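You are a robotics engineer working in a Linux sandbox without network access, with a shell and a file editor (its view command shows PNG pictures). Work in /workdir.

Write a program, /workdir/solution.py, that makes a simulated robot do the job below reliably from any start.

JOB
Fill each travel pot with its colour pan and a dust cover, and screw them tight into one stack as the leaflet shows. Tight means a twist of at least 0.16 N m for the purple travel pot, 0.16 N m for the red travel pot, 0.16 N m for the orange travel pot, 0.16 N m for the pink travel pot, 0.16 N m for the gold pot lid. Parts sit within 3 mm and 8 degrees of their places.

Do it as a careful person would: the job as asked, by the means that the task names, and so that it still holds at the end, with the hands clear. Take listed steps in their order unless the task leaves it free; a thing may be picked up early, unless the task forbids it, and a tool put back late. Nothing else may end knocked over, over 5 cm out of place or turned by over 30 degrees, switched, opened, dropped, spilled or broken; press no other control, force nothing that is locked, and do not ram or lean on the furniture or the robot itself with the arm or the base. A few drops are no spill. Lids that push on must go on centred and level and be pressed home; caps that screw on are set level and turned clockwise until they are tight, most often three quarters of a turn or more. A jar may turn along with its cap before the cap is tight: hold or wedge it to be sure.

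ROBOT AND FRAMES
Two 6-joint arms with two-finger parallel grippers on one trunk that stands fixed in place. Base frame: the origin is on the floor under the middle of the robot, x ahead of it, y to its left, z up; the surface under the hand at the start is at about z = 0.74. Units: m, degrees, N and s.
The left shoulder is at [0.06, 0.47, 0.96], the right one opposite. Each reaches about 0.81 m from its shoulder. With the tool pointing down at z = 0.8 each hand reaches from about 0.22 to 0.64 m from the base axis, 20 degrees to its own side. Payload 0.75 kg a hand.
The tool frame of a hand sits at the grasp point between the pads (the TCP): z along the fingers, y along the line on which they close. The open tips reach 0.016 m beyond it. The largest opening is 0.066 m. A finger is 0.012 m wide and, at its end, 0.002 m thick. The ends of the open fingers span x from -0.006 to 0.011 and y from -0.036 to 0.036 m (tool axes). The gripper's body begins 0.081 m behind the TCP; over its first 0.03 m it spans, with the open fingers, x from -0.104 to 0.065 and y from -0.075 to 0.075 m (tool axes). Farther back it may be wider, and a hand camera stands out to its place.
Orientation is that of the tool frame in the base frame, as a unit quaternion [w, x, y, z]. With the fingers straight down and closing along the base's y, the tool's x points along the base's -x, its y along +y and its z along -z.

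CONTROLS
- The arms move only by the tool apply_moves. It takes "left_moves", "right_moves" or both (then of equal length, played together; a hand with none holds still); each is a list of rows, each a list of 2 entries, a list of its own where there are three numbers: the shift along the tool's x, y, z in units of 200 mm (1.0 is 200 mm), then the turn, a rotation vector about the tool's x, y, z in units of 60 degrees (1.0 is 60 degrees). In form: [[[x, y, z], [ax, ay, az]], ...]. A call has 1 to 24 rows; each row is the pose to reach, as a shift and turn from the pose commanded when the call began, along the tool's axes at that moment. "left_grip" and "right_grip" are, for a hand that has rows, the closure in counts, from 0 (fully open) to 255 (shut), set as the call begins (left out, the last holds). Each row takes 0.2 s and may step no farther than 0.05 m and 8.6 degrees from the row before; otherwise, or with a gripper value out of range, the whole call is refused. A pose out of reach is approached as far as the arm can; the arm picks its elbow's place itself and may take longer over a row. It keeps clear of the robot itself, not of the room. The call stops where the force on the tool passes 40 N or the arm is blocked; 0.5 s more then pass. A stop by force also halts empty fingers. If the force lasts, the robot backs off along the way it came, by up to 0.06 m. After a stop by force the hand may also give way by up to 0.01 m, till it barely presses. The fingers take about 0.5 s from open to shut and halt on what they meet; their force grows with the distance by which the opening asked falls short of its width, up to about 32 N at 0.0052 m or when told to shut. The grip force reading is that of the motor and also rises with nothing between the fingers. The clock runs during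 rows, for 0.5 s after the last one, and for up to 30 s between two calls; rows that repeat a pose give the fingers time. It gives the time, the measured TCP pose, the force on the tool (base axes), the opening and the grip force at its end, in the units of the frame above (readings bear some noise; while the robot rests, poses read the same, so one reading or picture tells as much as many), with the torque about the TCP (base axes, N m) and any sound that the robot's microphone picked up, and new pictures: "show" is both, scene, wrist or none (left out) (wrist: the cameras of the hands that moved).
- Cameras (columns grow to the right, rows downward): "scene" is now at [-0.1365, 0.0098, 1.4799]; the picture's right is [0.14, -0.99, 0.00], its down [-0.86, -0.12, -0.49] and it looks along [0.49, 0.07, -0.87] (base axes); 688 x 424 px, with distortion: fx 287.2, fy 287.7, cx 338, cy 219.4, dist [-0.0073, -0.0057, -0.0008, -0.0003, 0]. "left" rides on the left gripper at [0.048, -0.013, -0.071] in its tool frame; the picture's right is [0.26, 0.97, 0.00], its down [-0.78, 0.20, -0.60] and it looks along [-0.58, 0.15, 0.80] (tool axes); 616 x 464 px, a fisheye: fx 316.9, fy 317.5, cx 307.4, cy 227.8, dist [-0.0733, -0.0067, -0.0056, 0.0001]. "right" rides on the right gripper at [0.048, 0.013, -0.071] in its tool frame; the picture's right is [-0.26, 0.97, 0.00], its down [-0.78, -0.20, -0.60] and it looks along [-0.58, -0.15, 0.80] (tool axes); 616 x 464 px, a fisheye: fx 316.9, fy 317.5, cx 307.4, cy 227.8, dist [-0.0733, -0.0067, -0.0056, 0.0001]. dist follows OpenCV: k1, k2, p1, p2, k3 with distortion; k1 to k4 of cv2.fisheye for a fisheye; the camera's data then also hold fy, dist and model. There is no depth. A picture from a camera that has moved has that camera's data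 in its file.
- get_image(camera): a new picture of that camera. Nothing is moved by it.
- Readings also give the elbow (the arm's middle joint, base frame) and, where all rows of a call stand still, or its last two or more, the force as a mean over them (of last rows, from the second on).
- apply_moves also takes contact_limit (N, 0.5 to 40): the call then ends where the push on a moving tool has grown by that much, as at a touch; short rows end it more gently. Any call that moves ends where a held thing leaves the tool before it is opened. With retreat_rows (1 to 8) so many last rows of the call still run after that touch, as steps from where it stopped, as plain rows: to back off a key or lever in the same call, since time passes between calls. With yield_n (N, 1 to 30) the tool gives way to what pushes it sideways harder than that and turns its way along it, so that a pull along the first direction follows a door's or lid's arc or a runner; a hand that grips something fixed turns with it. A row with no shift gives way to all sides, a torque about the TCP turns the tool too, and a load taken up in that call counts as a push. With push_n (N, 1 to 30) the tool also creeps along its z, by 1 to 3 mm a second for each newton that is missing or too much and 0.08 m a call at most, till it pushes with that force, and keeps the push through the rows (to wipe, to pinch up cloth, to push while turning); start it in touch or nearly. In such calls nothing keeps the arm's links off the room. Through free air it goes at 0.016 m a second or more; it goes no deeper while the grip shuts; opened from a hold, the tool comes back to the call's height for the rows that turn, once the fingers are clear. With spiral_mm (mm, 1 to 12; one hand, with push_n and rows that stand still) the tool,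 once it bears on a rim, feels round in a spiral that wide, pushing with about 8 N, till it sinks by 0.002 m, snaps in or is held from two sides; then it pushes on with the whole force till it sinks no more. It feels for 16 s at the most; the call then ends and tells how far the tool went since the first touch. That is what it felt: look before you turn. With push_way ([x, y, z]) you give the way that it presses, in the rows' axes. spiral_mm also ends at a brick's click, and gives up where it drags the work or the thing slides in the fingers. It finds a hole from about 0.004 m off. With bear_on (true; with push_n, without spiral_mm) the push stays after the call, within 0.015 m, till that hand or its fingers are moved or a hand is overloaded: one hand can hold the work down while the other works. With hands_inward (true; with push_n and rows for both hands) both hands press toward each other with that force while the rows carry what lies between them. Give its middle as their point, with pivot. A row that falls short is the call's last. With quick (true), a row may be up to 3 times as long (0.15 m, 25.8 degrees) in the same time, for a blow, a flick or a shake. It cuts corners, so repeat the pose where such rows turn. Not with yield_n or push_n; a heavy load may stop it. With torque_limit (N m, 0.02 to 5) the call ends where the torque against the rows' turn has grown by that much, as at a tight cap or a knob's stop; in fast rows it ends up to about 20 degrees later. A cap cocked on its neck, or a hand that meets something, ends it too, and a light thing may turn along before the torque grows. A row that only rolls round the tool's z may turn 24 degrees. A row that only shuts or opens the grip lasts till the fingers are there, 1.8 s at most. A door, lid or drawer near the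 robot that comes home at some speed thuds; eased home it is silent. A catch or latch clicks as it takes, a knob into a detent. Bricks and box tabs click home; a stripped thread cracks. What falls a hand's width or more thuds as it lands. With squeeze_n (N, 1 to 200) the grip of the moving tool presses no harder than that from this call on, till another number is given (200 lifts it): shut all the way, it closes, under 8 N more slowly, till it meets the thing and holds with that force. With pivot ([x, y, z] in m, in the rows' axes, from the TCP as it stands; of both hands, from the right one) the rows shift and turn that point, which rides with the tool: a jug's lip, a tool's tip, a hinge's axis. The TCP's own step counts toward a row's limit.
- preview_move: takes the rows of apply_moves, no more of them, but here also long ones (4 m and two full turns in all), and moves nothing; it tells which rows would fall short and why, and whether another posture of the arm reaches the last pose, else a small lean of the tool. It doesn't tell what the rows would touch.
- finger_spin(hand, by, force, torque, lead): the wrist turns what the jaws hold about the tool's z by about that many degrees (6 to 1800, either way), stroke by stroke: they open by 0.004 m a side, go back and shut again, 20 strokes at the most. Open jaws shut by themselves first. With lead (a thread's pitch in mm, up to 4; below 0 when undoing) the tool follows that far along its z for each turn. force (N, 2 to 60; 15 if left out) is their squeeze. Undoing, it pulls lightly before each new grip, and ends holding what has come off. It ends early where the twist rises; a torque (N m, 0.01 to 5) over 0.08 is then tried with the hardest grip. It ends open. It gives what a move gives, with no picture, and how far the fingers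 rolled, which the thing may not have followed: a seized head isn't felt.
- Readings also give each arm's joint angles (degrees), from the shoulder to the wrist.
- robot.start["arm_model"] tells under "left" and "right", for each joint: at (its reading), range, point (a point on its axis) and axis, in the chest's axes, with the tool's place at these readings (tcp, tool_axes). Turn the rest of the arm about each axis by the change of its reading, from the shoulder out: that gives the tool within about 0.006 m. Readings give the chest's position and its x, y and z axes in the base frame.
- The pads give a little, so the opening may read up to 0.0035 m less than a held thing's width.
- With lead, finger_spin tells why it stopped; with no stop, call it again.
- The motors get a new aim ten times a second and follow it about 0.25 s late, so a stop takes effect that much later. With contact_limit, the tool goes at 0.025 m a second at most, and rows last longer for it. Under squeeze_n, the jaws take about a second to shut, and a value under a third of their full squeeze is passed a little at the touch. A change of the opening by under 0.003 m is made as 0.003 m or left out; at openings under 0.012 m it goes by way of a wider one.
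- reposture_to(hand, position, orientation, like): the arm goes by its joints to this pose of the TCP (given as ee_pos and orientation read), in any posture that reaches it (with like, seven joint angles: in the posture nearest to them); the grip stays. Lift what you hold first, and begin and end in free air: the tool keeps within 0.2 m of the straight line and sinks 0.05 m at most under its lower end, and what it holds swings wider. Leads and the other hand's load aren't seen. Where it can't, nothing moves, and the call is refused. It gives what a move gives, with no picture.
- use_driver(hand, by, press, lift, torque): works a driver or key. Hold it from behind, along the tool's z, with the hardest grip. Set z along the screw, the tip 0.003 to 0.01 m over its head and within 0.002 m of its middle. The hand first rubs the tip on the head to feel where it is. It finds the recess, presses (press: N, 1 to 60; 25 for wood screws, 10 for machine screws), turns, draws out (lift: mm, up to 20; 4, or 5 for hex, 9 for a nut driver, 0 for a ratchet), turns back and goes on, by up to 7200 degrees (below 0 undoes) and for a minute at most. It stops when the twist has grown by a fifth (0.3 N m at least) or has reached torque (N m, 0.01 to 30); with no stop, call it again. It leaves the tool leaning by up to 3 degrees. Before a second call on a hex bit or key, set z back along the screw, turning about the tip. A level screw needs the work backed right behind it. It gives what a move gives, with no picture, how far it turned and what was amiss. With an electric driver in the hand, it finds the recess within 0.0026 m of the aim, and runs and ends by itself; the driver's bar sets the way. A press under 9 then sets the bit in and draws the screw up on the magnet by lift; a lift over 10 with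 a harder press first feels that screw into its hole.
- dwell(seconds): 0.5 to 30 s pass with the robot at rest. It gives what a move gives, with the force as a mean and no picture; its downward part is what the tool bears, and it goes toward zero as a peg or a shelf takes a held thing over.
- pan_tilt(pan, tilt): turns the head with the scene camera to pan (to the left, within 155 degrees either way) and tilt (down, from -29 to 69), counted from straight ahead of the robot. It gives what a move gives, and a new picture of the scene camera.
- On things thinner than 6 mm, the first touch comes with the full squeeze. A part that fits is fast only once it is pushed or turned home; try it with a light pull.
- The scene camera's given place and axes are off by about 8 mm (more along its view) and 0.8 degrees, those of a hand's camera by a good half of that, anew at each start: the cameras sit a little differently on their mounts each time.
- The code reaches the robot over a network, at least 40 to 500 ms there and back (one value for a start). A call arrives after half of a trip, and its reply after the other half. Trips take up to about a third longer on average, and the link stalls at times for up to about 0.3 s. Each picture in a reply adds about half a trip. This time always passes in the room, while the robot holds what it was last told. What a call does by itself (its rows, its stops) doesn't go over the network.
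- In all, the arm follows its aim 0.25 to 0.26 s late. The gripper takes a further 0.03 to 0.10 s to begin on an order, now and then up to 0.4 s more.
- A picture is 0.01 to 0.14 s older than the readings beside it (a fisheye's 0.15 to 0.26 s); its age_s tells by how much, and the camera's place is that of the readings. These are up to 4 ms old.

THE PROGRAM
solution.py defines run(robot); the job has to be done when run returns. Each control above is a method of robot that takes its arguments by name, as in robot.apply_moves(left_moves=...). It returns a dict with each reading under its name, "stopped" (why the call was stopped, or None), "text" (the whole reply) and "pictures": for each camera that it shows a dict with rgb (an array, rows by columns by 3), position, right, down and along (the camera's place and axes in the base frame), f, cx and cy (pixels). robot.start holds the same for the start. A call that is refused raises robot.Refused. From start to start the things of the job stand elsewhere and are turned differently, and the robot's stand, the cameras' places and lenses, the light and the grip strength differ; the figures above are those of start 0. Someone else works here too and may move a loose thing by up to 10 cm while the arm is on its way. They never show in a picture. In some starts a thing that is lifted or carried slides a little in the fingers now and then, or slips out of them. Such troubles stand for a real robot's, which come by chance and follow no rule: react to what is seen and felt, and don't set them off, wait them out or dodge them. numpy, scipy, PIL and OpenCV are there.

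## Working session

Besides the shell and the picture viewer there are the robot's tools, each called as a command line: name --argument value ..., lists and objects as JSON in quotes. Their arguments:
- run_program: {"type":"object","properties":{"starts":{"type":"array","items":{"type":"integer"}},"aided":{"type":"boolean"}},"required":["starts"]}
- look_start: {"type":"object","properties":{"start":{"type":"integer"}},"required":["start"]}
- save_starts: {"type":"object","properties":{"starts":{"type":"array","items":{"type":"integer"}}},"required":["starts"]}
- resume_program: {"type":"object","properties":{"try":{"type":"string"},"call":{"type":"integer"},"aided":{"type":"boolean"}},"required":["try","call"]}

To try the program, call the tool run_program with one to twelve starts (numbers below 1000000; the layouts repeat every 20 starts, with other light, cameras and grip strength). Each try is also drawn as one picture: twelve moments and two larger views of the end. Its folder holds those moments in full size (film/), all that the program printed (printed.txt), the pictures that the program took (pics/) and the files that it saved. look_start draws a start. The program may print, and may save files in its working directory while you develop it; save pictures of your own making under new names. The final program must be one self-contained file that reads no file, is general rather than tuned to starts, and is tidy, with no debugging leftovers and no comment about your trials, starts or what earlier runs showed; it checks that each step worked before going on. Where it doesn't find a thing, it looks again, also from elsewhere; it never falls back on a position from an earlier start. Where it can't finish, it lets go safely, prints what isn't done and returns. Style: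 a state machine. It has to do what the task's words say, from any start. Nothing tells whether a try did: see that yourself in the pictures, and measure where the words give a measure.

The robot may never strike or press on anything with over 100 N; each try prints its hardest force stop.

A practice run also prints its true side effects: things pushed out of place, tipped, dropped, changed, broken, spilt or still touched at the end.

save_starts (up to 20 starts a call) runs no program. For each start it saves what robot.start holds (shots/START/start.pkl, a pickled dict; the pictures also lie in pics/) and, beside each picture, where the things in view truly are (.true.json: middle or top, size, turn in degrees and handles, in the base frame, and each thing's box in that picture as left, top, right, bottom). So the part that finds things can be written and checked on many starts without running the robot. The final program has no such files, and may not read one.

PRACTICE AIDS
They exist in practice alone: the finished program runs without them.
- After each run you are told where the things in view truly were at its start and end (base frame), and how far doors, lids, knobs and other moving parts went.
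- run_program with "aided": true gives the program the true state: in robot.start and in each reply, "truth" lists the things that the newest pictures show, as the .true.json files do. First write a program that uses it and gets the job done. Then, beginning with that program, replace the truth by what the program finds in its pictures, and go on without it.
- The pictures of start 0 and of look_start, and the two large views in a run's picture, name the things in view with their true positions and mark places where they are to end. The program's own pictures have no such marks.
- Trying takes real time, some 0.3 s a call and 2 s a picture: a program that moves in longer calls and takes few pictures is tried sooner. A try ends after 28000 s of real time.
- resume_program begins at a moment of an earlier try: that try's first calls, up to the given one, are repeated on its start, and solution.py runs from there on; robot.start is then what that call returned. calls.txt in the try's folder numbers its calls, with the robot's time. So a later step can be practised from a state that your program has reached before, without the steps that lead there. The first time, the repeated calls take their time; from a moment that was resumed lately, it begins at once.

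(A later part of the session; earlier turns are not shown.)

```bash
cd /workdir; cat src/a_arm.py src/b_view.py
```

```text
"""Fills the travel pots and screws them into one stack: one hand builds it, the other holds it while a joint is tightened."""

import cv2
import numpy as np
from scipy import ndimage

DEG, MM = np.pi / 180, 0.001
UP = np.array([0.0, 0.0, 1.0])
RISE = np.array([0.0, 0.0, 1.0, 0.0, 0.0])
TABLE = 0.74
JOINTS = [0, 1, 3, 4, 5, 6]
WRIST, REACH, OPEN, HOVER = 0.2, 0.592, 0.066, 0.048

# Balls (x, y, z, radius) that cover a finger, counted from its inner face, and the rest of the hand.
FINGER_BALLS = MM * np.array([[1 + side * x, y, z, radius] for side in (-1, 1) for x, y, z, radius in (
    (3, 1, 14, 2), (4, 3, 7, 3.5), (5, 5, -3, 5.5), (8, 10, -18, 9), (8, 16, -42, 14), (8, 31, -44, 13), (12, 25, -64, 19))])
BODY_BALLS = MM * np.array([[x, y, -97, 17] for x in (-20, 0, 20) for y in (-59, -30, 0, 30, 59)] + [
    [-83, -6, -108, 22], [-83, 6, -108, 22], [-55, 0, -112, 22], [47, -13, -79, 19], [47, 13, -79, 19], [45, 0, -103, 22],
    [0, 0, -135, 45], [0, 0, -170, 45], [0, 0, -205, 45]])


def rot(vector):
    return cv2.Rodrigues(np.asarray(vector, float))[0]


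def rotvec(matrix):
    v = 0.5 * np.array([matrix[2, 1] - matrix[1, 2], matrix[0, 2] - matrix[2, 0], matrix[1, 0] - matrix[0, 1]])
    s, c = np.linalg.norm(v), 0.5 * (np.trace(matrix) - 1)
    if c < -0.99:
        return cv2.Rodrigues(matrix)[0].ravel()
    return v if s < 1e-9 else v * np.arctan2(s, c) / s


def from_quaternion(q):
    v = np.asarray(q[1:], float)
    s = np.linalg.norm(v)
    return rot(v * 2 * np.arctan2(s, q[0]) / max(s, 1e-12))


def to_quaternion(matrix):
    v = rotvec(matrix)
    angle = np.linalg.norm(v)
    return [float(np.cos(angle / 2))] + (v * np.sin(angle / 2) / max(angle, 1e-12)).tolist()


def nearest_rotation(matrix):
    u, _, vt = np.linalg.svd(matrix)
    return u @ vt


def cross(a, b):
    return a[..., [1, 2, 0]] * b[..., [2, 0, 1]] - a[..., [2, 0, 1]] * b[..., [1, 2, 0]]


def unit(vectors):
    return vectors / np.linalg.norm(vectors, axis=-1, keepdims=True)


def apart(a, b):
    """Distance as seen from above."""
    return np.hypot(a[..., 0] - b[..., 0], a[..., 1] - b[..., 1])


class Trouble(Exception):
    pass


class Hand:
    """One arm. A stance is [x, y, z, swing, tilt]: the true place of the TCP, the turn about the vertical
    counted from the line out of the shoulder, and the outward lean about the closing axis, in degrees."""

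    def __init__(self, robot, name):
        self.robot, self.name = robot, name
        start = robot.start
        model = start["arm_model"][name]
        chest = np.array(start["chest position"])
        self.zero = np.array(model["at"])[JOINTS] * DEG
        self.limits = np.array(model["range"])[JOINTS] * DEG
        axes = np.array(model["axis"])[JOINTS]
        self.axes = axes / np.linalg.norm(axes, axis=1, keepdims=True)
        self.points = np.array(model["point"])[JOINTS] + chest
        self.tcp = np.array(model["tcp"]) + chest
        self.tool = nearest_rotation(np.array(model["tool_axes"]).T)
        self.shoulder = self.points[1]
        self.side = np.sign(self.shoulder[1])
        self.error = np.zeros(15)
        self.finger_fit = self.load = None
        self.play = np.zeros((6, 2))
        self.play_cov = np.tile(np.diag([0.15, 0.06]) ** 2 * DEG ** 2, (6, 1, 1))
        self.read(start)
        self.aim = self.q + self.band(self.q)[0] / 2
        picture, (p, r) = start["pictures"][name], self.pose()
        lens = nearest_rotation(np.array([picture["right"], picture["down"], picture["along"]]).T)
        self.nominal_mount = r.T @ (picture["position"] - p), r.T @ lens

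    def chain(self, q):
        turn, shift = np.eye(3), np.zeros(3)
        axes, points = np.empty((6, 3)), np.empty((6, 3))
        for j, angle in enumerate(q - self.zero):
            axes[j], points[j] = turn @ self.axes[j], turn @ self.points[j] + shift
            turn = turn @ rot(self.axes[j] * angle)
            shift = points[j] - turn @ self.points[j]
        return turn @ self.tcp + shift, turn @ self.tool, axes, points

    def solve(self, position, turn, q):
        for _ in range(25):
            p, r, axes, points = self.chain(q)
            miss = np.r_[position - p, 0.2 * rotvec(turn @ r.T)]
            if np.abs(miss).max() < 2e-6:
                return q
            jac = np.hstack([cross(axes, p - points), 0.2 * axes]).T
            step = np.linalg.solve(jac.T @ jac + 1e-7 * np.eye(6), jac.T @ miss)
            q = q + step * min(1.0, 0.35 / np.abs(step).max())
        raise Trouble("out of reach")

    def read(self, reply):
        """Fuses the joint and pose readings, which bear independent noise."""
        self.reply = reply
        q = np.array(reply[self.name + "_joint angles"])[JOINTS] * DEG
        p, r, axes, points = self.chain(q)
        seen = from_quaternion(reply[self.name + "_orientation"])
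        miss = np.r_[(reply[self.name + "_ee_pos"] - p) / 2e-4, rotvec(seen @ r.T) / 2e-3]
        jac = np.hstack([cross(axes, p - points) / 2e-4, axes / 2e-3]).T
        self.q = q + np.linalg.solve(jac.T @ jac + np.eye(6) / 6e-4 ** 2, jac.T @ miss)
        self.width = reply[self.name + "_gripper_width"]

    def pose(self, q=None):
        p, r, _, _ = self.chain((self.q if q is None else q) + self.error[:6])
        return p + self.error[6:9], r

    def mount(self, error=None):
        error = self.error[9:] if error is None else error
        return self.nominal_mount[0] + error[:3], rot(error[3:]) @ self.nominal_mount[1]

    def bearing(self, place):
        return np.arctan2(place[..., 1] - self.shoulder[1], place[..., 0] - self.shoulder[0])

    def attitude(self, stance):
        heading, tilt = self.bearing(stance) + stance[..., 3] * DEG, stance[..., 4:] * DEG
        out = np.stack([np.cos(heading), np.sin(heading), 0 * heading], axis=-1)
        return np.stack([-np.cos(tilt) * out - np.sin(tilt) * UP, cross(UP, out), np.sin(tilt) * out - np.cos(tilt) * UP], axis=-1)

    def bringing(self, point, place, swing, tilt):
        """The stances that bring a point of the tool frame to a place."""
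        stance = np.stack(np.broadcast_arrays(*np.moveaxis(place, -1, 0), swing, tilt), axis=-1)
        for _ in range(2):
            stance[..., :3] = place - self.attitude(stance) @ point
        return stance

    def stretch(self, stance):
        """The line from the shoulder to the wrist."""
        return stance[..., :3] - WRIST * self.attitude(stance)[..., 2] - self.shoulder - self.error[6:9]

    def reaches(self, stance):
        return np.linalg.norm(self.stretch(stance), axis=-1) < REACH

    def strain(self, stance):
        """A cost for a nearly straight arm, which places the hand poorly."""
        return (np.maximum(np.linalg.norm(self.stretch(stance), axis=-1) - 0.555, 0) / 0.0125) ** 2

    def drawn_in(self, stance):
        """The stances, brought nearer to the shoulder where they are out of reach."""
        line = self.stretch(stance) * [1, 1, 0]
        share = np.sqrt((REACH + 0.006) ** 2 - self.stretch(stance)[..., 2:] ** 2) / np.linalg.norm(line, axis=-1, keepdims=True)
        return np.concatenate([stance[..., :3] - line * np.maximum(1 - share, 0), stance[..., 3:]], axis=-1)

    def balls(self, stance, width):
        """Middles and radii of the balls that cover the hand and the foot of its load."""
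        finger = FINGER_BALLS + [0, width / 2, 0, 0]
        balls = np.vstack([finger, finger * [1, -1, 1, 1], BODY_BALLS, *([self.load.balls()] if self.load else [])])
        return stance[..., None, :3] + balls[:, :3] @ np.swapaxes(self.attitude(stance), -1, -2), balls[:, 3]

    def stance(self):
        p, r = self.pose()
        swing = (np.arctan2(-r[0, 1], r[1, 1]) - self.bearing(p)) / DEG
        expected = self.side * self.q[5] / DEG
        swing = expected + (swing - expected + 180) % 360 - 180
        return np.r_[p, swing, np.arctan2(-r[2, 0], -r[2, 2]) / DEG]

    def joints(self, stance, near=None, spare=0.3 * DEG):
        if near is None:
            out = np.clip((np.linalg.norm(self.stretch(stance)) - 0.33) / 0.25, 0, 1)
            near = DEG * np.array([-self.side * self.bearing(stance) / DEG, 60 * out - 20, 130 - 60 * out, 0,
                                   70 - stance[4] - 25 * (stance[4] > 60), self.side * stance[3]])
        q = self.solve(stance[:3] - self.error[6:9], self.attitude(stance), near + self.error[:6]) - self.error[:6]
        if (q < self.limits[:, 0] + spare).any() or (q > self.limits[:, 1] - spare).any():
            raise Trouble("a joint is at its end")
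        return q

    def can_take(self, stance):
        """Whether the joints allow a stance, with the wrist well bent and clear of the robot's front."""
        try:
            q = self.joints(stance, spare=2.5 * DEG)
        except Trouble:
            return False
        wrist = self.chain(q)[3][4]
        return np.sign(60 - stance[4]) * q[4] > 14 * DEG and abs(q[3]) < 80 * DEG and wrist[0] + 0.6 * (wrist[2] - 0.82) > 0.225

    def band(self, q):
        """Middle and half width of the dead band of each joint (aim minus angle); both grow with its load."""
        p, r, axes, points = self.chain(q)
        masses = np.array([1.4, 1.0, 1.1])
        centres = np.array([(points[1] + points[2]) / 2, (points[2] + points[4]) / 2, p - 0.125 * r[:, 2]])
        load = [masses[k:] @ cross(centres[k:] - points[j], -UP) @ axes[j] for k, j in enumerate((1, 2, 4))]
        middle = np.array([0, -1.12 * load[0], -0.9 * load[1], 0, -1.0 * load[2], 0])
        half = np.array([0.18, 0.12 + 0.72 * abs(load[0]), abs(load[1]), 0.17, 0.26, 0.18])
        return middle * DEG + self.play[:, 0], half * DEG + self.play[:, 1]

    def learn_play(self, miss, way):
        for j in np.flatnonzero(way * (abs(miss) < 1.0 * DEG)):
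            self.play_cov[j] += np.diag([0.015, 0.004]) ** 2 * DEG ** 2
            row = np.array([1.0, way[j]])
            gain = self.play_cov[j] @ row / (row @ self.play_cov[j] @ row + (0.12 * DEG) ** 2)
            self.play[j] += gain * miss[j]
            self.play_cov[j] -= np.outer(gain, row @ self.play_cov[j])

    def resume(self, reply, aim):
        self.read(reply)
        self.aim = aim
        if reply["stopped"] or "out of reach" in reply["text"]:
            self.aim = self.q.copy()
            self.play_cov[:, 0, 0] += (0.2 * DEG) ** 2
            raise Trouble(reply["stopped"] or "out of reach")

    def send(self, aims, width=None, picture=False):
        """Plays joint aims as rows, in as many calls as they need."""
        poses, steps = [self.chain(self.aim)[:2]], [self.aim]
        for aim in aims:
            (p0, r0), (p1, r1), last = poses[-1], self.chain(aim)[:2], steps[-1]
            count = int(max(np.linalg.norm(p1 - p0) / 0.045, np.linalg.norm(rotvec(r0.T @ r1)) / (8.0 * DEG))) + 1
            for k in range(1, count + 1):
                steps.append(last + (aim - last) * k / count)
                poses.append(self.chain(steps[-1])[:2])
        options = {} if width is None else {self.name + "_grip": round(255 * (1 - min(width / OPEN, 1)))}
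        for batch in np.array_split(np.arange(1, len(steps)), (len(steps) + 22) // 24):
            p0, r0 = poses[batch[0] - 1]
            options[self.name + "_moves"] = [[(r0.T @ (p - p0) / 0.2).tolist(), (rotvec(r0.T @ r) / (60 * DEG)).tolist()]
                                             for p, r in poses[batch[0]:batch[-1] + 1]]
            if picture and batch[-1] == len(steps) - 1:
                options["show"] = "wrist"
            self.resume(self.robot.apply_moves(**options), steps[batch[-1]])

    def grip(self, width, picture=False):
        self.send([self.aim], width, picture)

    def holds(self, width):
        return -0.004 < self.width - width < 0.002

    def go(self, *stances, speed=0.15, free=True, **options):
        """Moves through stances with a gentle start and end. Each joint is led by its dead band, and is left in the
        middle of the band."""
        way_points = np.vstack([self.stance(), *stances])
        steps = np.diff(way_points, axis=0)
        shifts, turns = np.linalg.norm(steps[:, :3], axis=1), np.linalg.norm(steps[:, 3:], axis=1)
        lengths = np.r_[0, np.cumsum(np.maximum(shifts, turns * speed / 36))]
        count = int(np.ceil(max(lengths[-1] / speed * 7, 16 * np.sqrt(lengths[-1]), 1)))
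        begin, q, at, way, aims = self.q, self.q, self.q, np.zeros(6), []
        for t in np.arange(1, count + 1) / count:
            q = self.joints(np.array([np.interp(lengths[-1] * t * t * (3 - 2 * t), lengths, c) for c in way_points.T]), q)
            middle, half = self.band(q)
            moves = np.abs(q - at) > 0.025 * DEG
            way, at = np.where(moves, np.sign(q - at), way), np.where(moves, q, at)
            aims.append(at + middle + way * half)
        self.send(aims + aims[-1:] * 2 + [at + middle], **options)
        if free:
            self.learn_play(at - self.q, way * (np.abs(self.q - begin) > 0.6 * DEG))

    def press(self, depth):
        """Bears straight down, as hard as the soft joints do at that depth below what is touched."""
        p, _, axes, points = self.chain(self.q)
        lever = cross(axes, p - points)[:, 2] * [0, 1, 1, 0, 0, 0]
        middle, half = self.band(self.q)
        aim = self.q + middle - lever * depth / (lever @ lever) - np.sign(lever * depth) * half * [0, 1, 0, 0, 0, 0]
        self.send([aim] * 2)

    def roll(self, angle, step=23):
        """Turns the last joint alone, clockwise as seen from above. Gives the degrees by which it stays behind."""
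        count, way = int(np.ceil(abs(angle) / step)), np.sign(self.axes[5] @ self.tool[:, 2])
        rows = [[[0, 0, 0], [0, 0, float(angle / 60 * min(k / count, 1))]] for k in range(1, count + 2)]
        self.resume(self.robot.apply_moves(**{self.name + "_moves": rows}), self.aim + way * angle * DEG * np.eye(6)[5])
        return way * (self.aim - self.q)[5] / DEG

    def settle(self, stance, sideways, upward, tries=5):
        """Goes to a stance and corrects until it is met."""
        for _ in range(tries):
            miss = self.pose()[0] - stance[:3]
            if np.linalg.norm(miss[:2]) < sideways and abs(miss[2]) < upward:
                return
            self.go(stance)

    def way_out(self, stance):
        """Stances that lead a level hand back from what it holds, upward, and then toward its own side."""
        way = [stance + np.r_[rise * UP - back * self.attitude(stance)[:, 2], 0, 0] for back, rise in (
            (0, 0), (0.022, 0), (0.045, 0), (0.065, 0.025), (0.085, 0.05), (0.085, 0.11))]
        way[-1][:3] = self.shoulder + rot(self.side * 20 * DEG * UP) @ (way[-1][:3] - self.shoulder)
        return np.array(way)

    def swing_to(self, stance):
        """A free move by the joints, which also makes the commanded pose known exactly."""
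        q = self.joints(stance)
        aim = q + self.band(q)[0]
        p, r, _, _ = self.chain(aim)
        self.resume(self.robot.reposture_to(hand=self.name, position=p.tolist(), orientation=to_quaternion(r),
< truncated lines 304-386 >
...f other pots."""
    edges = [*inside, (21.8, 31.3, -1), (24.9, 24.5, -1), (24.9, 0, 1)]
    return Shape([(0, 24.9, 0, below + 24.5), (19.25, 21.8, 0, below + 31.3)], [(r, below + z, side) for r, z, side in edges],
                 [(r, below + z) for r, z in paint], {**colours, "": WOOD}, (49.8, below + 4, 12))


POT = pot()
BALM = pot([(19.0, 26.5, -1), (19.25, 31.3, 1)], [(21.8, 28), (23, 24.6), (24.45, 16)], {"black pot": BLACK})
SHOULDER = Shape([(0, 24.9, 0, 24.5)], [(24.9, 24.5, 0)], [(23, 24.6)], {}, (49.8, 4, 12))
PAN = Shape([(0, 18, 0, 10.5)], [(17.6, 10.5, 0)], [(14, 10.5)], {**PAN_COLOURS, "": WHITE}, (36, 5, 4), metal_rim=True)
COVER = Shape([(0, 18.55, 0, 1), (0, 6, 0, 10)], [(18.55, 1, 0)], [(15, 1)],
              {"cover": WHITE, "": list(PAN_COLOURS.values())}, (11, 3.5, 4))
LID = Shape([(0, 25, 0, 11), (0, 23, 0, 13)], [(24.5, 12.3, -1), (23.1, 13, 1), (24.9, 0, 1)], [(21, 13), (10, 13)],
            LID_COLOURS, (50, 3, 6), slack=0.6)


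class Fit:
    """Where a picture shows a part: the middle of its foot, its axis and how well its edges agree."""

    def __init__(self, view, shape, place, axis, support, information):
        self.view, self.shape, self.place, self.axis, self.support = view, shape, place, axis, support
        position, turn = view.camera()
        self.name, self.seen = "", turn.T @ (place - position)
        way, distance = unit(self.seen), np.linalg.norm(self.seen)
        pixel = distance / view.focal[0]
        spread = np.linalg.inv(turn.T @ information @ turn + np.eye(3) / 0.05 ** 2) + (0.25 * pixel) ** 2 * np.eye(3)
        spread += (0.35 * pixel * distance / shape.radius) ** 2 * np.outer(way, way)
        self.weight = np.linalg.cholesky(np.linalg.inv(spread)).T


class View:
    """A picture of a hand's camera with the joint angles at which it was taken."""

    def __init__(self, hand):
        picture = hand.reply["pictures"][hand.name]
        self.hand, self.q, self.width = hand, hand.q.copy(), hand.width
        self.focal = np.array([picture["f"], picture["fy"]])
        self.centre = np.array([picture["cx"] + 0.9, picture["cy"] + 0.3])
        self.dist = picture["dist"]
        self.image = cv2.GaussianBlur(picture["rgb"].astype(np.float32), (0, 0), 0.7)
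        self.gain = balance(self.image)
        self.mask_fingers()

    def camera(self):
        (p, r), (offset, turn) = self.hand.pose(self.q), self.hand.mount()
        return p + r @ offset, r @ turn

    def pixels(self, points, camera=None):
        position, turn = camera or self.camera()
        local = (points - position) @ turn
        radial = np.hypot(local[..., 0], local[..., 1]) + 1e-12
        angle = np.minimum(np.arctan2(radial, local[..., 2]), 1.35)
        bent = angle * np.polyval(np.r_[self.dist[::-1], 1], angle * angle)
        return local[..., :2] * (bent / radial)[..., None] * self.focal + self.centre

    def finger_points(self, points):
        moved = points + [0, self.width / 2, 0]
        return np.array([moved, moved * [1, -1, 1]])

    def mask_fingers(self):
        mask = np.zeros(self.image.shape[:2], np.uint8)
        cv2.circle(mask, tuple(self.centre.astype(int).tolist()), 300, 1, -1)
        share = np.linspace(0, 1, 8)[:, None]
        ring = FINGER_OUTLINE[:, None] * (1 - share) + np.roll(FINGER_OUTLINE, -1, axis=0)[:, None] * share
        for finger in self.finger_points(ring.reshape(-1, 3)):
            cv2.fillPoly(mask, [np.round(self.pixels(finger, self.hand.mount())).astype(np.int32)], 0)
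        self.mask = cv2.erode(mask, np.ones((9, 9)), borderValue=0).astype(np.float32)

    def shows(self, pixels):
        return sample(self.mask, pixels) > 0.99

    def wooden(self, rgb):
        red, green, blue = np.moveaxis(rgb * self.gain, -1, 0)
        red = np.maximum(red, 1.25 * green * (rgb[..., 0] > 245))
        return (red > 100) & (abs(blue - 0.58 * red) < 0.14 * red) & (abs(green - 0.53 * red - 0.47 * blue) < 0.12 * (red - blue))

    def misfit(self, rgb, colours, shade=1.0):
        """How far most of the samples are from the nearest of the colours, in more or less light and glare, perhaps burnt out."""
        looks = np.clip(shade * np.reshape(colours, (-1, 1, 3)) * np.exp(LIGHT) + GLARE, 0, 255 * self.gain)
        squares = (((rgb * self.gain)[:, None, None] - looks) ** 2).sum(axis=3) + ((20 * LIGHT) ** 2 + (0.2 * GLARE) ** 2)[:, 0]
        return np.percentile(np.sqrt(squares.min(axis=(1, 2))), 70) if len(rgb) >= 10 else np.inf

    def normals(self, points, tangents, camera):
        pixels = self.pixels(points, camera)
        along = unit(self.pixels(points + 1e-4 * tangents, camera) - pixels)
        return pixels, along[:, ::-1] * [-1, 1]

    def edges(self, pixels, normals, reach, ridge=False):
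        """Offset along each normal to the nearest strong edge or grey line, and its strength."""
        steps = np.arange(-reach - 1, reach + 1.01, 0.5)
        lines = sample(self.image, pixels[:, None] + normals[:, None] * steps[:, None])
        if ridge:
            grey = greyness(lines)
            response = 2 * grey[:, 2:-2] - 0.5 * (grey[:, :-4] + grey[:, 4:])
            response = (response - response.min(axis=1, keepdims=True)) / 2
        else:
            response = np.linalg.norm(lines[:, 3:-1] - lines[:, 1:-3], axis=2)
        steps = steps[2:-2]
        before, middle, after = response[:, :-2], response[:, 1:-1], response[:, 2:]
        peaks = middle * (middle >= before) * (middle >= after)
        best = np.arange(len(pixels)), np.argmax(peaks * np.exp(-0.5 * (steps[1:-1] / reach) ** 2), axis=1)
        bend = np.minimum(before[best] - 2 * middle[best] + after[best], -1e-6)
        return steps[1:-1][best[1]] + 0.25 * np.clip((before[best] - after[best]) / bend, -1, 1), peaks[best]

    def fit(self, shape, place, axis=UP, spread=(0.01, 0.01, 0.003), lean=1e-4):
        """Fits a part's edges, starting from a guess that is good to the given spread and lean."""
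        camera, frame = self.camera(), upright(axis)
        distance = np.linalg.norm(place - camera[0])
        count, slack = int(np.clip(9 / distance, 28, 90)), max(0.9, shape.slack * self.focal[0] / distance)
        prior = np.diag(1 / np.r_[spread, lean, lean] ** 2)
        state = np.zeros(5)
        for reach in (3, 2, 2):
            turn, foot = rot(frame[:, :2] @ state[3:]) @ frame, place + state[:3]
            local = shape.outline(turn.T @ (camera[0] - foot), count)
            arms = local @ turn.T
            pixels, normals = self.normals(foot + arms, unit(cross(turn[:, 2], arms)), camera)
            offsets, strengths = self.edges(pixels, normals, reach, shape.metal_rim)
            shown = self.shows(pixels)
            if shown.mean() < 0.3:
                return None
            slope = np.stack([((self.pixels(foot + arms + step, camera) - pixels) * normals).sum(axis=1) / 1e-5
                              for step in 1e-5 * np.eye(3)], axis=1)
            jac = np.hstack([slope, cross(arms, slope) @ frame[:, :2]])
            found, step = shown & (strengths > 4), np.zeros(5)
            for scale in (reach, reach / 2, reach / 4, reach / 4):
                weights = found / (1 + ((offsets - jac @ step) / scale) ** 2) / 0.7 ** 2
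                normal = jac.T @ (jac * weights[:, None])
                step = np.linalg.solve(normal + prior, jac.T @ (weights * offsets) - prior @ state)
            state += step
        support = (found & (abs(offsets - jac @ step) < slack)).sum() / max(shown.sum(), 0.6 * len(shown))
        return Fit(self, shape, place + state[:3], rot(frame[:, :2] @ state[3:]) @ axis, support, normal[:3, :3])

    def search(self, shape, place, shifts, axis=UP):
        """Tries a part at shifted places, and gives the one where its outline lies best on the picture's edges."""
        camera, frame = self.camera(), upright(axis)
        arms = shape.outline(frame.T @ (camera[0] - place), 36) @ frame.T
        normals = 1.5 * self.normals(place + arms, unit(cross(axis, arms)), camera)[1]
        pixels = self.pixels(place + shifts[:, None] + arms, camera)
        outside, inside, shown = sample(self.image, pixels + normals), sample(self.image, pixels - normals), self.shows(pixels)
        if shape.metal_rim:
            contrast = 2 * greyness(sample(self.image, pixels)) - greyness(outside) - greyness(inside)
        else:
            contrast = np.linalg.norm(outside - inside, axis=2)
        contrast = np.clip(contrast, 0, min(40, 46 / self.gain[1]))
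        scores = (contrast * shown).sum(axis=1) / np.maximum(shown.sum(axis=1), 0.6 * len(arms))
        return place + shifts[scores.argmax()]

    def locate(self, shape, place, span, height_spread=0.0015):
        """Fits an upright part that stands within a span of a place."""
        place = self.search(shape, place, lattice(span, np.eye(3)[0], span, np.eye(3)[1]))
        return self.fit(shape, place, spread=(0.003, 0.003, height_spread))

    def hide(self, load):
        """Takes a held part out of the picture."""
        position, turn = self.hand.pose(self.q)
        points = np.vstack([circle(outer + 0.0015, height, 24) for _, outer, *heights in load.part.shape.solids for height in heights])
        points = position + (load.foot + points @ upright(load.axis).T) @ turn.T
        cv2.fillConvexPoly(self.mask, cv2.convexHull(np.int32(self.pixels(points))), 0)

    def keep_within(self, points):
        inside = cv2.fillConvexPoly(np.zeros_like(self.mask), np.int32(np.round(self.pixels(points))), 1)
        self.mask *= inside

    def paint(self, shape, place, points):
        """The colours at those points of a part that can be seen."""
        pixels = self.pixels(place + points)
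        return sample(self.image, pixels)[shape.visible(points, self.camera()[0] - place) & self.shows(pixels)]

    def name_of(self, shape, place, shade=1.0, margin=1.5):
        """The part that a shape standing at this place clearly is by its colours, if any."""
        if shape is BALM and self.misfit(self.paint(shape, place, circle(0.007, 0.029, 32)), CREAM) > 24:
            return ""
        rgb = self.paint(shape, place, shape.paint)
        (best, name), (second, _) = sorted((self.misfit(rgb, colours, shade), name) for name, colours in shape.colours.items())[:2]
        return name if best < min(24, second - margin) else ""

    def on_wood(self, shape, place):
        around = self.wooden(self.paint(shape, place, circle(shape.radius + 0.006, 0, 32)))
        return len(around) >= 8 and around.mean() >= 0.4

    def detect(self, shapes=(POT, BALM, PAN, COVER, LID), height_spread=0.002):
        """Finds the parts that stand on the table by their round tops, seen from straight above."""
        position = self.camera()[0]
        cell, level = 0.0015, TABLE + 0.015
        half = min(1.3 * (position[2] - level), 0.36)
        span = np.arange(-half, half, cell)
        grid = np.dstack([*np.meshgrid(position[0] + span, position[1] + span), np.full((len(span),) * 2, level)])
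        pixels = self.pixels(grid)
        usable = np.float32(self.shows(pixels) & (np.hypot(span, span[:, None]) < half))
        plan = sample(self.image, pixels)
        gx, gy = cv2.Sobel(plan, -1, 1, 0) / 8, cv2.Sobel(plan, -1, 0, 1) / 8
        norm = usable / ((gx * gx + gy * gy).sum(axis=2) + 6.0 ** 2)
        fields = (gx * gx - gy * gy).sum(axis=2) * norm, 2 * (gx * gy).sum(axis=2) * norm
        rows, columns = np.mgrid[-24:25, -24:25]
        angle, fits = 2 * np.arctan2(rows, columns), []
        for shape in shapes:
            radius, height, _ = shape.edges[0]
            scale = (position[2] - level) / (position[2] - TABLE - height)
            ring = np.exp(-0.5 * ((np.hypot(rows, columns) - radius * scale / cell) / 0.8) ** 2)
            ring /= ring.sum()
            score = cv2.filter2D(fields[0], -1, ring * np.cos(angle)) + cv2.filter2D(fields[1], -1, ring * np.sin(angle))
            score /= np.maximum(cv2.filter2D(usable, -1, ring), 0.7)
            for top in grid[(score > 0.3) & (score == cv2.dilate(score, np.ones((13, 13))))]:
                place = position + (top - position) / scale - UP * height
                likely = self.on_wood(shape, place) and self.name_of(shape, place)
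                fit = likely and self.fit(shape, place, spread=(0.01, 0.01, height_spread))
                if fit and fit.support > 0.6:
                    fit.name = self.name_of(shape, fit.place)
                    fits += [fit] * bool(fit.name)
        kept = []
        for fit in sorted(fits, key=lambda f: -f.support - f.shape.radius / 0.02):
            if all(np.linalg.norm(fit.place - other.place) > 0.03 for other in kept):
                kept.append(fit)
        return kept


def fit_mount(hand, views):
    """Finds how the camera sits on the hand from the edges of the fingers."""
    share = [np.linspace(0, 1, count)[:, None] for count in (14, 5, 12)]
    points = np.vstack([a + (b - a) * t for (a, b), t in zip(FINGER_EDGES, share)])
    ahead = np.vstack([a + (b - a) * (t + 0.01) for (a, b), t in zip(FINGER_EDGES, share)])
    view = views[0]
    points, ahead = view.finger_points(points).reshape(-1, 3), view.finger_points(ahead).reshape(-1, 3)
    tangents = unit(ahead - points)
    grey = np.minimum(np.max([v.image.max(axis=2) for v in views], axis=0), 130)
    pixels, normals = view.normals(points, tangents, hand.nominal_mount)
    middles = view.pixels(view.finger_points(FINGER_EDGES.mean(axis=(0, 1))), hand.nominal_mount)
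    outward = normals * np.sign(((pixels - np.repeat(middles, len(points) // 2, axis=0)) * normals).sum(axis=1))[:, None]
    shifts = MM * np.mgrid[-12:13:1.5, -12:13:1.5, -12:13:1.5].reshape(3, -1).T
    trials = view.pixels(points - shifts[:, None], hand.nominal_mount)
    contrast = (sample(grey, trials + 3 * outward) - sample(grey, trials - 3 * outward)).mean(axis=1)
    error = np.r_[shifts[contrast.argmax()], 0, 0, 0]
    expected, prior = np.array([0, 0, 0, -0.006, -0.002, 0]), np.diag(1 / np.repeat([0.004, 0.005], 3) ** 2)
    for reach in (6, 4, 3, 3):
        pixels, normals = view.normals(points, tangents, hand.mount(error))
        found = np.array([v.edges(pixels, normals, reach) for v in views])
        offsets = np.array([np.median(o[s >= np.median(s)]) for o, s in found.transpose(2, 1, 0)])
        jac = np.stack([((view.pixels(points, hand.mount(error + step)) - pixels) * normals).sum(axis=1) / 1e-6
                        for step in 1e-6 * np.eye(6)], axis=1)
        step = np.zeros(6)
        for scale in (reach, reach / 3, reach / 6):
            weights = 1 / (1 + ((offsets - jac @ step) / scale) ** 2) / 0.6 ** 2
            normal = jac.T @ (jac * weights[:, None]) + prior
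            step = np.linalg.solve(normal, jac.T @ (weights * offsets) - prior @ (error - expected))
        error += step
    hand.error[9:], hand.finger_fit = error, (error, normal)
    for v in views:
        v.mask_fingers()
```

```bash
cd /workdir; sed -n 298,304p src/a_arm.py; sed -n 1,85p src/b_view.py; cat src/c_bench.py
```

```text
    def swing_to(self, stance):
        """A free move by the joints, which also makes the commanded pose known exactly."""
        q = self.joints(stance)
        aim = q + self.band(q)[0]
        p, r, _, _ = self.chain(aim)
        self.resume(self.robot.reposture_to(hand=self.name, position=p.tolist(), orientation=to_quaternion(r),
                                            like=np.insert(aim / DEG, 2, 0.0).tolist()), aim)


# Colours in a light in which the table's wood has its usual one; those of the pots are of their inner walls.
WOOD, WHITE, CREAM, BLACK = (200, 160, 115), (268, 256, 244), (262, 240, 191), (43, 37, 33)
POT_COLOURS = {"purple pot": (55, 20, 68), "red pot": (99, 7, 10), "orange pot": (138, 51, 6), "pink pot": (146, 67, 84)}
PAN_COLOURS = {"purple pan": (135, 75, 144), "red pan": (195, 60, 62), "orange pan": (255, 120, 62), "pink pan": (262, 148, 178)}
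LID_COLOURS = {"lid": [(220, 188, 107), (300, 290, 235), (310, 310, 315)], "": (205, 160, 108)}
LIGHT, GLARE = np.mgrid[-0.4:0.5:0.06, -10:100:10].reshape(2, -1, 1)

# One finger in the tool frame as x, y beyond its inner face, z.
FINGER_EDGES = MM * np.array([[[-2.14, 0.09, 14.2], [-27.22, 7.09, -55.9]], [[4.98, -0.14, 16.1], [-4.19, 0.13, 15.8]],
                              [[8.83, 3.4, 13.3], [15.36, 17.46, -19.1]]])
FINGER_OUTLINE = MM * np.array([[-4.5, 0, 16], [7, 0, 16.5], [9, 3.4, 13.3], [15.4, 17.5, -19], [18, 23, -33], [19, 41, -34],
                                [21, 44, -47], [5, 60, -80], [-33, 8, -72]])


def circle(radius, height, count):
    angle = np.arange(count) * 2 * np.pi / count
    return np.stack([radius * np.cos(angle), radius * np.sin(angle), np.full(count, height)], axis=1)


def sample(image, pixels):
    if pixels.ndim == 2:
        return sample(image, pixels[None])[0]
    return cv2.remap(image, pixels.astype(np.float32), None, cv2.INTER_LINEAR)


def greyness(rgb):
    return 200 * rgb.min(axis=-1) / (rgb.max(axis=-1) + 10)


def balance(image):
    """The gain that gives the table's wood its usual colour. Paper is paler, the floor darker, and its red may be burnt out."""
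    rgb = np.vstack([image[::4, ::4].reshape(-1, 3) + 0.01, WOOD])
    (red, green, _), cast = rgb.T, rgb / rgb[:, 1:2]
    wood = (abs(cast[:, 2] - 0.74) < 0.14) & (red > np.minimum(1.05 * green, 250)) & (red < 1.42 * green)
    wood &= cast[:, 2] < np.percentile(cast[wood, 2], 15) + 0.08
    wood &= green > 0.6 * np.percentile(green[wood], 90)
    return WOOD / np.median(cast[wood & (red < 250)], axis=0) / np.median(green[wood])


def lattice(span, way, other_span, other_way, step=0.0008):
    a, b = np.meshgrid(np.arange(-span, span, step), np.arange(-other_span, other_span, step))
    return np.outer(a, way) + np.outer(b, other_way)


def upright(axis):
    """A frame whose third axis is the given one."""
    side = unit(cross(axis, np.array([1.0, 0, 0])))
    return np.array([cross(side, axis), side, axis]).T


class Shape:
    """A round part in mm: its solid rings (inner and outer radius, bottom, top), the circles that show as edges
    (radius, height, and +1, -1 or 0 for the near, the far or both sides), circles that lie on its paint, its
    colours by name ("" for those of look-alikes), and its grip (width, height of the fingertips, and how far above
    them the pads bear). Slack is how far glare may shift its edges."""

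    def __init__(self, solids, edges, paint, colours, grip, metal_rim=False, slack=0.3):
        self.width, self.tips, self.bearing = MM * np.array(grip)
        self.opening = min(self.width + 0.016, OPEN)
        self.solids = MM * np.array(solids)
        self.edges = [(MM * radius, MM * height, side) for radius, height, side in edges]
        self.paint = np.vstack([circle(MM * radius, MM * height, 32) for radius, height in paint])
        self.colours, self.metal_rim, self.slack = colours, metal_rim, MM * slack
        self.radius, self.height = self.solids[:, 1].max(), self.solids[:, 3].max()

    def visible(self, points, eye):
        along = points[:, None] + unit(eye - points)[:, None] * np.arange(1, 45)[:, None] * MM
        radial, height = np.hypot(along[..., 0], along[..., 1]), along[..., 2]
        hidden = [(radial > a) & (radial < b) & (height > c) & (height < d) for a, b, c, d in self.solids]
        return ~np.any(hidden, axis=(0, 2))

    def outline(self, eye, count):
        points = np.vstack([circle(radius, height, count) for radius, height, _ in self.edges])
        sides = np.repeat([side for _, _, side in self.edges], count)
        facing = (unit(points[:, :2]) * unit(eye - points)[:, :2]).sum(axis=1)
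        return points[self.visible(points, eye) & (sides * facing >= np.choose(sides + 1, (0.03, 0, 0.1)))]


def pot(inside=((19.25, 31.3, 0),), paint=((19.2, 26), (19.2, 25)), colours=POT_COLOURS, below=0.0):
    """The shape of a pot, on top of so many mm of other pots."""
    edges = [*inside, (21.8, 31.3, -1), (24.9, 24.5, -1), (24.9, 0, 1)]
    return Shape([(0, 24.9, 0, below + 24.5), (19.25, 21.8, 0, below + 31.3)], [(r, below + z, side) for r, z, side in edges],
                 [(r, below + z) for r, z in paint], {**colours, "": WOOD}, (49.8, below + 4, 12))


TILTS = (0, 8, 15, 21, 27, 33, 39, 45)


def group(fits, radius):
    """Groups the sightings of the same part."""
    groups = []
    for fit in sorted(fits, key=lambda f: -f.support):
        for members in groups:
            if members[0].name == fit.name and np.linalg.norm((members[0].place - fit.place)[:2]) < radius:
                members.append(fit)
                break
        else:
            groups.append([fit])
    return groups


def calibrate(hands, groups, scales):
    """Adjusts the joint offsets, base shift and camera mount of both arms until all sightings of each part agree.
    Each picture may be off a little on its own."""
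    views = list(dict.fromkeys(fit.view for members in groups for fit in members))
    first_place, first_view = 30, 30 + 2 * len(groups)
    spread = np.r_[np.tile(np.r_[DEG * np.array([2, 2, 2, 4, 3, 4]), [0.003] * 3, np.ones(6)], 2), np.ones(2 * len(groups)),
                   np.tile(np.repeat([0.0003, 0.0014], 3), len(views))]
    state = np.r_[hands[0].error, hands[1].error, np.ravel([np.median([f.place[:2] for f in g], axis=0) for g in groups]),
                  np.zeros(6 * len(views))]
    expected, prior = np.zeros(len(state)), np.diag(1 / spread ** 2)
    expected[first_place:first_view] = state[first_place:first_view]
    for k, hand in enumerate(hands):
        mount = slice(15 * k + 9, 15 * k + 15)
        expected[mount], prior[mount, mount] = hand.finger_fit
    for scale in scales:
        normal, gradient = prior.copy(), prior @ (state - expected)
        frames = {view: (view.camera(), view.hand.chain(view.q + view.hand.error[:6])) for view in views}
        for number, members in enumerate(groups):
            spot = first_place + 2 * number + np.arange(2)
            place = np.r_[state[spot], TABLE]
            for fit in members:
                (position, turn), (_, tool, axes, points) = frames[fit.view]
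                own = first_view + 6 * views.index(fit.view) + np.arange(6)
                line = place - position
                loose = np.vstack([np.eye(3), cross(np.eye(3), line)]).T
                moves = np.vstack([cross(axes, place - points - fit.view.hand.error[6:9]), np.eye(3), tool.T, cross(tool.T, line)]).T
                jac = fit.weight @ turn.T @ np.hstack([-moves, np.eye(3)[:, :2], -loose])
                miss = fit.weight @ (turn.T @ (line - loose @ state[own]) - fit.seen)
                columns = np.r_[15 * hands.index(fit.view.hand) + np.arange(15), spot, own]
                weight = 1 / (1 + miss @ miss / scale ** 2)
                normal[np.ix_(columns, columns)] += weight * jac.T @ jac
                gradient[columns] += weight * jac.T @ miss
        state -= np.linalg.solve(normal, gradient)
        hands[0].error, hands[1].error = state[:15].copy(), state[15:30].copy()


class Part:
    def __init__(self, name, shape, place, height=None):
        self.name, self.shape, self.place, self.height = name, shape, place, height or shape.height


class Load:
    """A part in a hand: its foot and its axis in the tool frame."""

    def __init__(self, hand, part, foot):
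        position, turn = hand.pose()
        self.hand, self.part, self.foot, self.axis = hand, part, turn.T @ (foot - position), turn.T @ UP

    def place(self):
        position, turn = self.hand.pose()
        return position + turn @ self.foot

    def tilt(self):
        """The tilt of the hand at which the part is level; one too slight to be told by a picture is none."""
        tilt = np.arctan2(-self.axis[0], -self.axis[2]) / DEG
        return tilt * (abs(tilt) > 1.5)

    def balls(self):
        ring = np.vstack([circle(self.part.shape.radius - 0.005, 0.005, 10), [0, 0, 0.005]])
        return np.c_[self.foot + ring @ upright(self.axis).T, np.full(len(ring), 0.005)]


class Bench:
    """The loose parts, the bare wood, and the room that all other things leave. Wherever a picture shows wood,
    the line of sight is free."""

    CORNER, CELL = np.array([0.1, -0.7, TABLE]), np.array([0.005, 0.005, 0.01])

    def __init__(self, views, parts):
        self.parts = parts
        cells = self.CORNER + self.CELL * np.moveaxis(np.mgrid[:160, :280, :1], 0, -1)[:, :, 0]
        heights = np.full(cells.shape[:2], 0.13)
        for view in views:
            wood = cv2.erode(np.float32(view.wooden(view.image)) * view.mask, np.ones((3, 3)))
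            for level in np.arange(0, 0.13, 0.01):
                heights[(sample(wood, view.pixels(cells + level * UP)) > 0.99) & (heights > level)] = level
        for part in parts:
            heights[apart(cells, part.place) < part.shape.radius + 0.012] = 0
        heights = ndimage.grey_opening(heights, size=(3, 3))
        near, right = np.min([part.place[:2] for part in parts], axis=0)
        left = cells[0, (heights[cells[:, 0, 0] > near] == 0).sum(axis=0) > 30, 1].max()
        standing = ndimage.distance_transform_edt(heights == 0) * self.CELL[0] > 0.034
        standing &= (cells[..., 0] > near) & (cells[..., 1] > right - 0.03) & (cells[..., 1] < left)
        self.spots = cells[::2, ::2][standing[::2, ::2]]
        heights[(cells[..., 0] < near - 0.02) | (cells[..., 1] > left - 0.01)] = 0
        blobs, _ = ndimage.label(heights > 0.125)
        leaflets = ndimage.binary_dilation((blobs > 0) & (np.bincount(blobs.ravel())[blobs] > 400), iterations=4) & (heights > 0)
        heights[leaflets] = np.minimum(1.4 * self.CELL[0] * np.cumsum(leaflets, axis=0), 0.23)[leaflets]
        heights[cells[..., 0] < 0.175] = 0.1
        self.heights = heights
        self.field = ndimage.distance_transform_edt(np.arange(32) * self.CELL[2] >= heights[..., None], sampling=self.CELL)

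    def named(self, name):
        return [part for part in self.parts if part.name == name]

    def others(self, *parts):
        return [part for part in self.parts if part not in parts]

    def room(self, hand, stances, width, parts):
        """How far the hand keeps from the surroundings and the given parts."""
        points, radii = hand.balls(stances, width)
        gaps = ndimage.map_coordinates(self.field, np.moveaxis((points - self.CORNER) / self.CELL, -1, 0), order=1, mode="nearest")
        for part in parts:
            beside, above = apart(points, part.place) - part.shape.radius, points[..., 2] - TABLE - part.height
            gaps = np.minimum(gaps, np.hypot(np.maximum(beside, 0), np.maximum(above, 0)))
        return (gaps - radii).min(axis=-1)

    def sightings(self, view, stack):
        """What a picture shows on the table, apart from the stack and what it hides."""
        eye, found = view.camera()[0], []
        for fit in view.detect():
            line = fit.place + fit.shape.height * UP + np.linspace(0, 1, 60)[:, None] * (eye - fit.place - fit.shape.height * UP)
            if not (stack and ((apart(line, stack.place) < 0.03) & (line[:, 2] < TABLE + stack.height + 0.015)).any()):
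                found.append(fit)
        return found

    def route(self, hand, goal, parts):
        """The lowest arch to a stance that keeps clear of everything."""
        share = (1 - np.cos(np.linspace(0, np.pi, 41)))[:, None] / 2
        line = hand.stance() * (1 - share) + goal * share
        best = -np.inf, None
        for height in np.arange(0, 0.2, 0.01):
            path = hand.drawn_in(line + RISE * height * np.sin(np.pi * share).clip(0) ** 0.35)
            room = self.room(hand, path, hand.width if hand.load else OPEN, parts)
            ends = [room[end] + 0.2 * np.linalg.norm(path[:, :3] - path[end, :3], axis=1) for end in (0, -1)]
            spare = (room - np.minimum(np.minimum(*ends), 0.015)).min()
            if spare > best[0]:
                best = spare, path[1:]
            if spare > -0.002:
                break
        return best[1]

    def grasp(self, hand, shape, place, tilt, parts):
        """Cost and stance of the best grip on a part at a place with a given tilt."""
        swings = np.arange(-150.0, 151, 10)
        stances = gripping(hand, shape, place, swings, tilt)
        usable = hand.reaches(stances) & hand.reaches(stances + HOVER * RISE)
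        if not usable.any():
            return np.inf, None
        stances = stances[usable]
        column = stances[:, None] + RISE * HOVER * np.array([[0], [0.4]])
        room = self.room(hand, column, shape.opening, parts).min(axis=1)
        room = np.minimum(room, self.room(hand, stances + HOVER * RISE, OPEN, parts))
        costs = tilt / 25 + abs(stances[:, 3]) / 400 + hand.strain(stances) + (np.maximum(0.014 - room, 0) / 0.007) ** 2
        for k in np.argsort(costs)[:4]:
            if room[k] > 0.002 and hand.can_take(stances[k]):
                return costs[k], stances[k]
        return np.inf, None

    def best_grasp(self, hands, shape, place, parts, tilts=TILTS):
        return min((self.grasp(hand, shape, place, tilt, parts) for hand in hands for tilt in tilts), key=lambda option: option[0])

    def plan_move(self, hands, part, spots, costs, further=lambda spot: 0):
        """The cheapest way to carry a part to one of the spots: hand, grip, spot and the swing there."""
        others, best = self.others(part), (np.inf, None)
        for hand in hands:
            for tilt in TILTS:
                cost, stance = self.grasp(hand, part.shape, part.place, tilt, others)
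                least, options = cost + costs + hand.strain(gripping(hand, part.shape, spots, 0, tilt)), 0
                for k in np.argsort(least)[::5]:
                    if least[k] >= best[0] or options == 8:
                        break
                    more, there = self.grasp(hand, part.shape, spots[k], tilt, others)
                    if more < np.inf:
                        total, options = cost + costs[k] + more + further(spots[k]), options + 1
                        if total < best[0]:
                            best = total, (hand, stance, spots[k], there[3])
        return best[1]

    def rest_for(self, hand, site):
        """A spot near the hand where it can put its load down, and the swing there."""
        part = hand.load.part
        spots, costs = self.free_spots(part, site)
        costs += 5 * apart(spots, hand.stance()) + 4 * apart(spots, hand.shoulder)
        for spot in spots[np.argsort(costs)][::3]:
            cost, stance = self.grasp(hand, part.shape, spot, np.clip(hand.load.tilt(), -15, 45), self.others(part))
            if cost < 4:
                return spot, stance[3]
        raise Trouble("no place to put the %s down" % part.name)

    def free_spots(self, part, site):
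        """Spots where a part can stand clear of the site, with a cost for distance and crowding."""
        gaps = np.min([apart(self.spots, other.place) - other.shape.radius for other in self.others(part)], axis=0) - part.shape.radius
        free = (gaps > 0.016) & (apart(self.spots, site) > 0.1)
        return self.spots[free], 3 * apart(self.spots[free], part.place) + 25 * np.maximum(0.04 - gaps[free], 0)

    def hold_height(self, hand, place, parts, lowest=0.0):
        """The lowest height at which a level hand gets at the stack."""
        for height in np.arange(max(lowest, TABLE + 0.08), TABLE + 0.125, 0.005):
            way = hand.way_out(holding(hand, place, height))
            if self.room(hand, way, OPEN, parts).min() > 0.006 and all(map(hand.can_take, way)):
                return height
        return np.inf


def gripping(hand, shape, foot, swing, tilt):
    height = shape.tips + shape.bearing * np.cos(tilt * DEG) + 0.004 * np.sin(tilt * DEG)
    return hand.bringing(np.array([0, 0, 0.016 - shape.bearing]), foot + height * UP, swing, tilt)


def holding(hand, place, height):
    """The stance in which a level hand holds the stack."""
    return hand.bringing(np.array([0, 0, 0.005]), np.r_[place[:2], height], 0, 90)
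```

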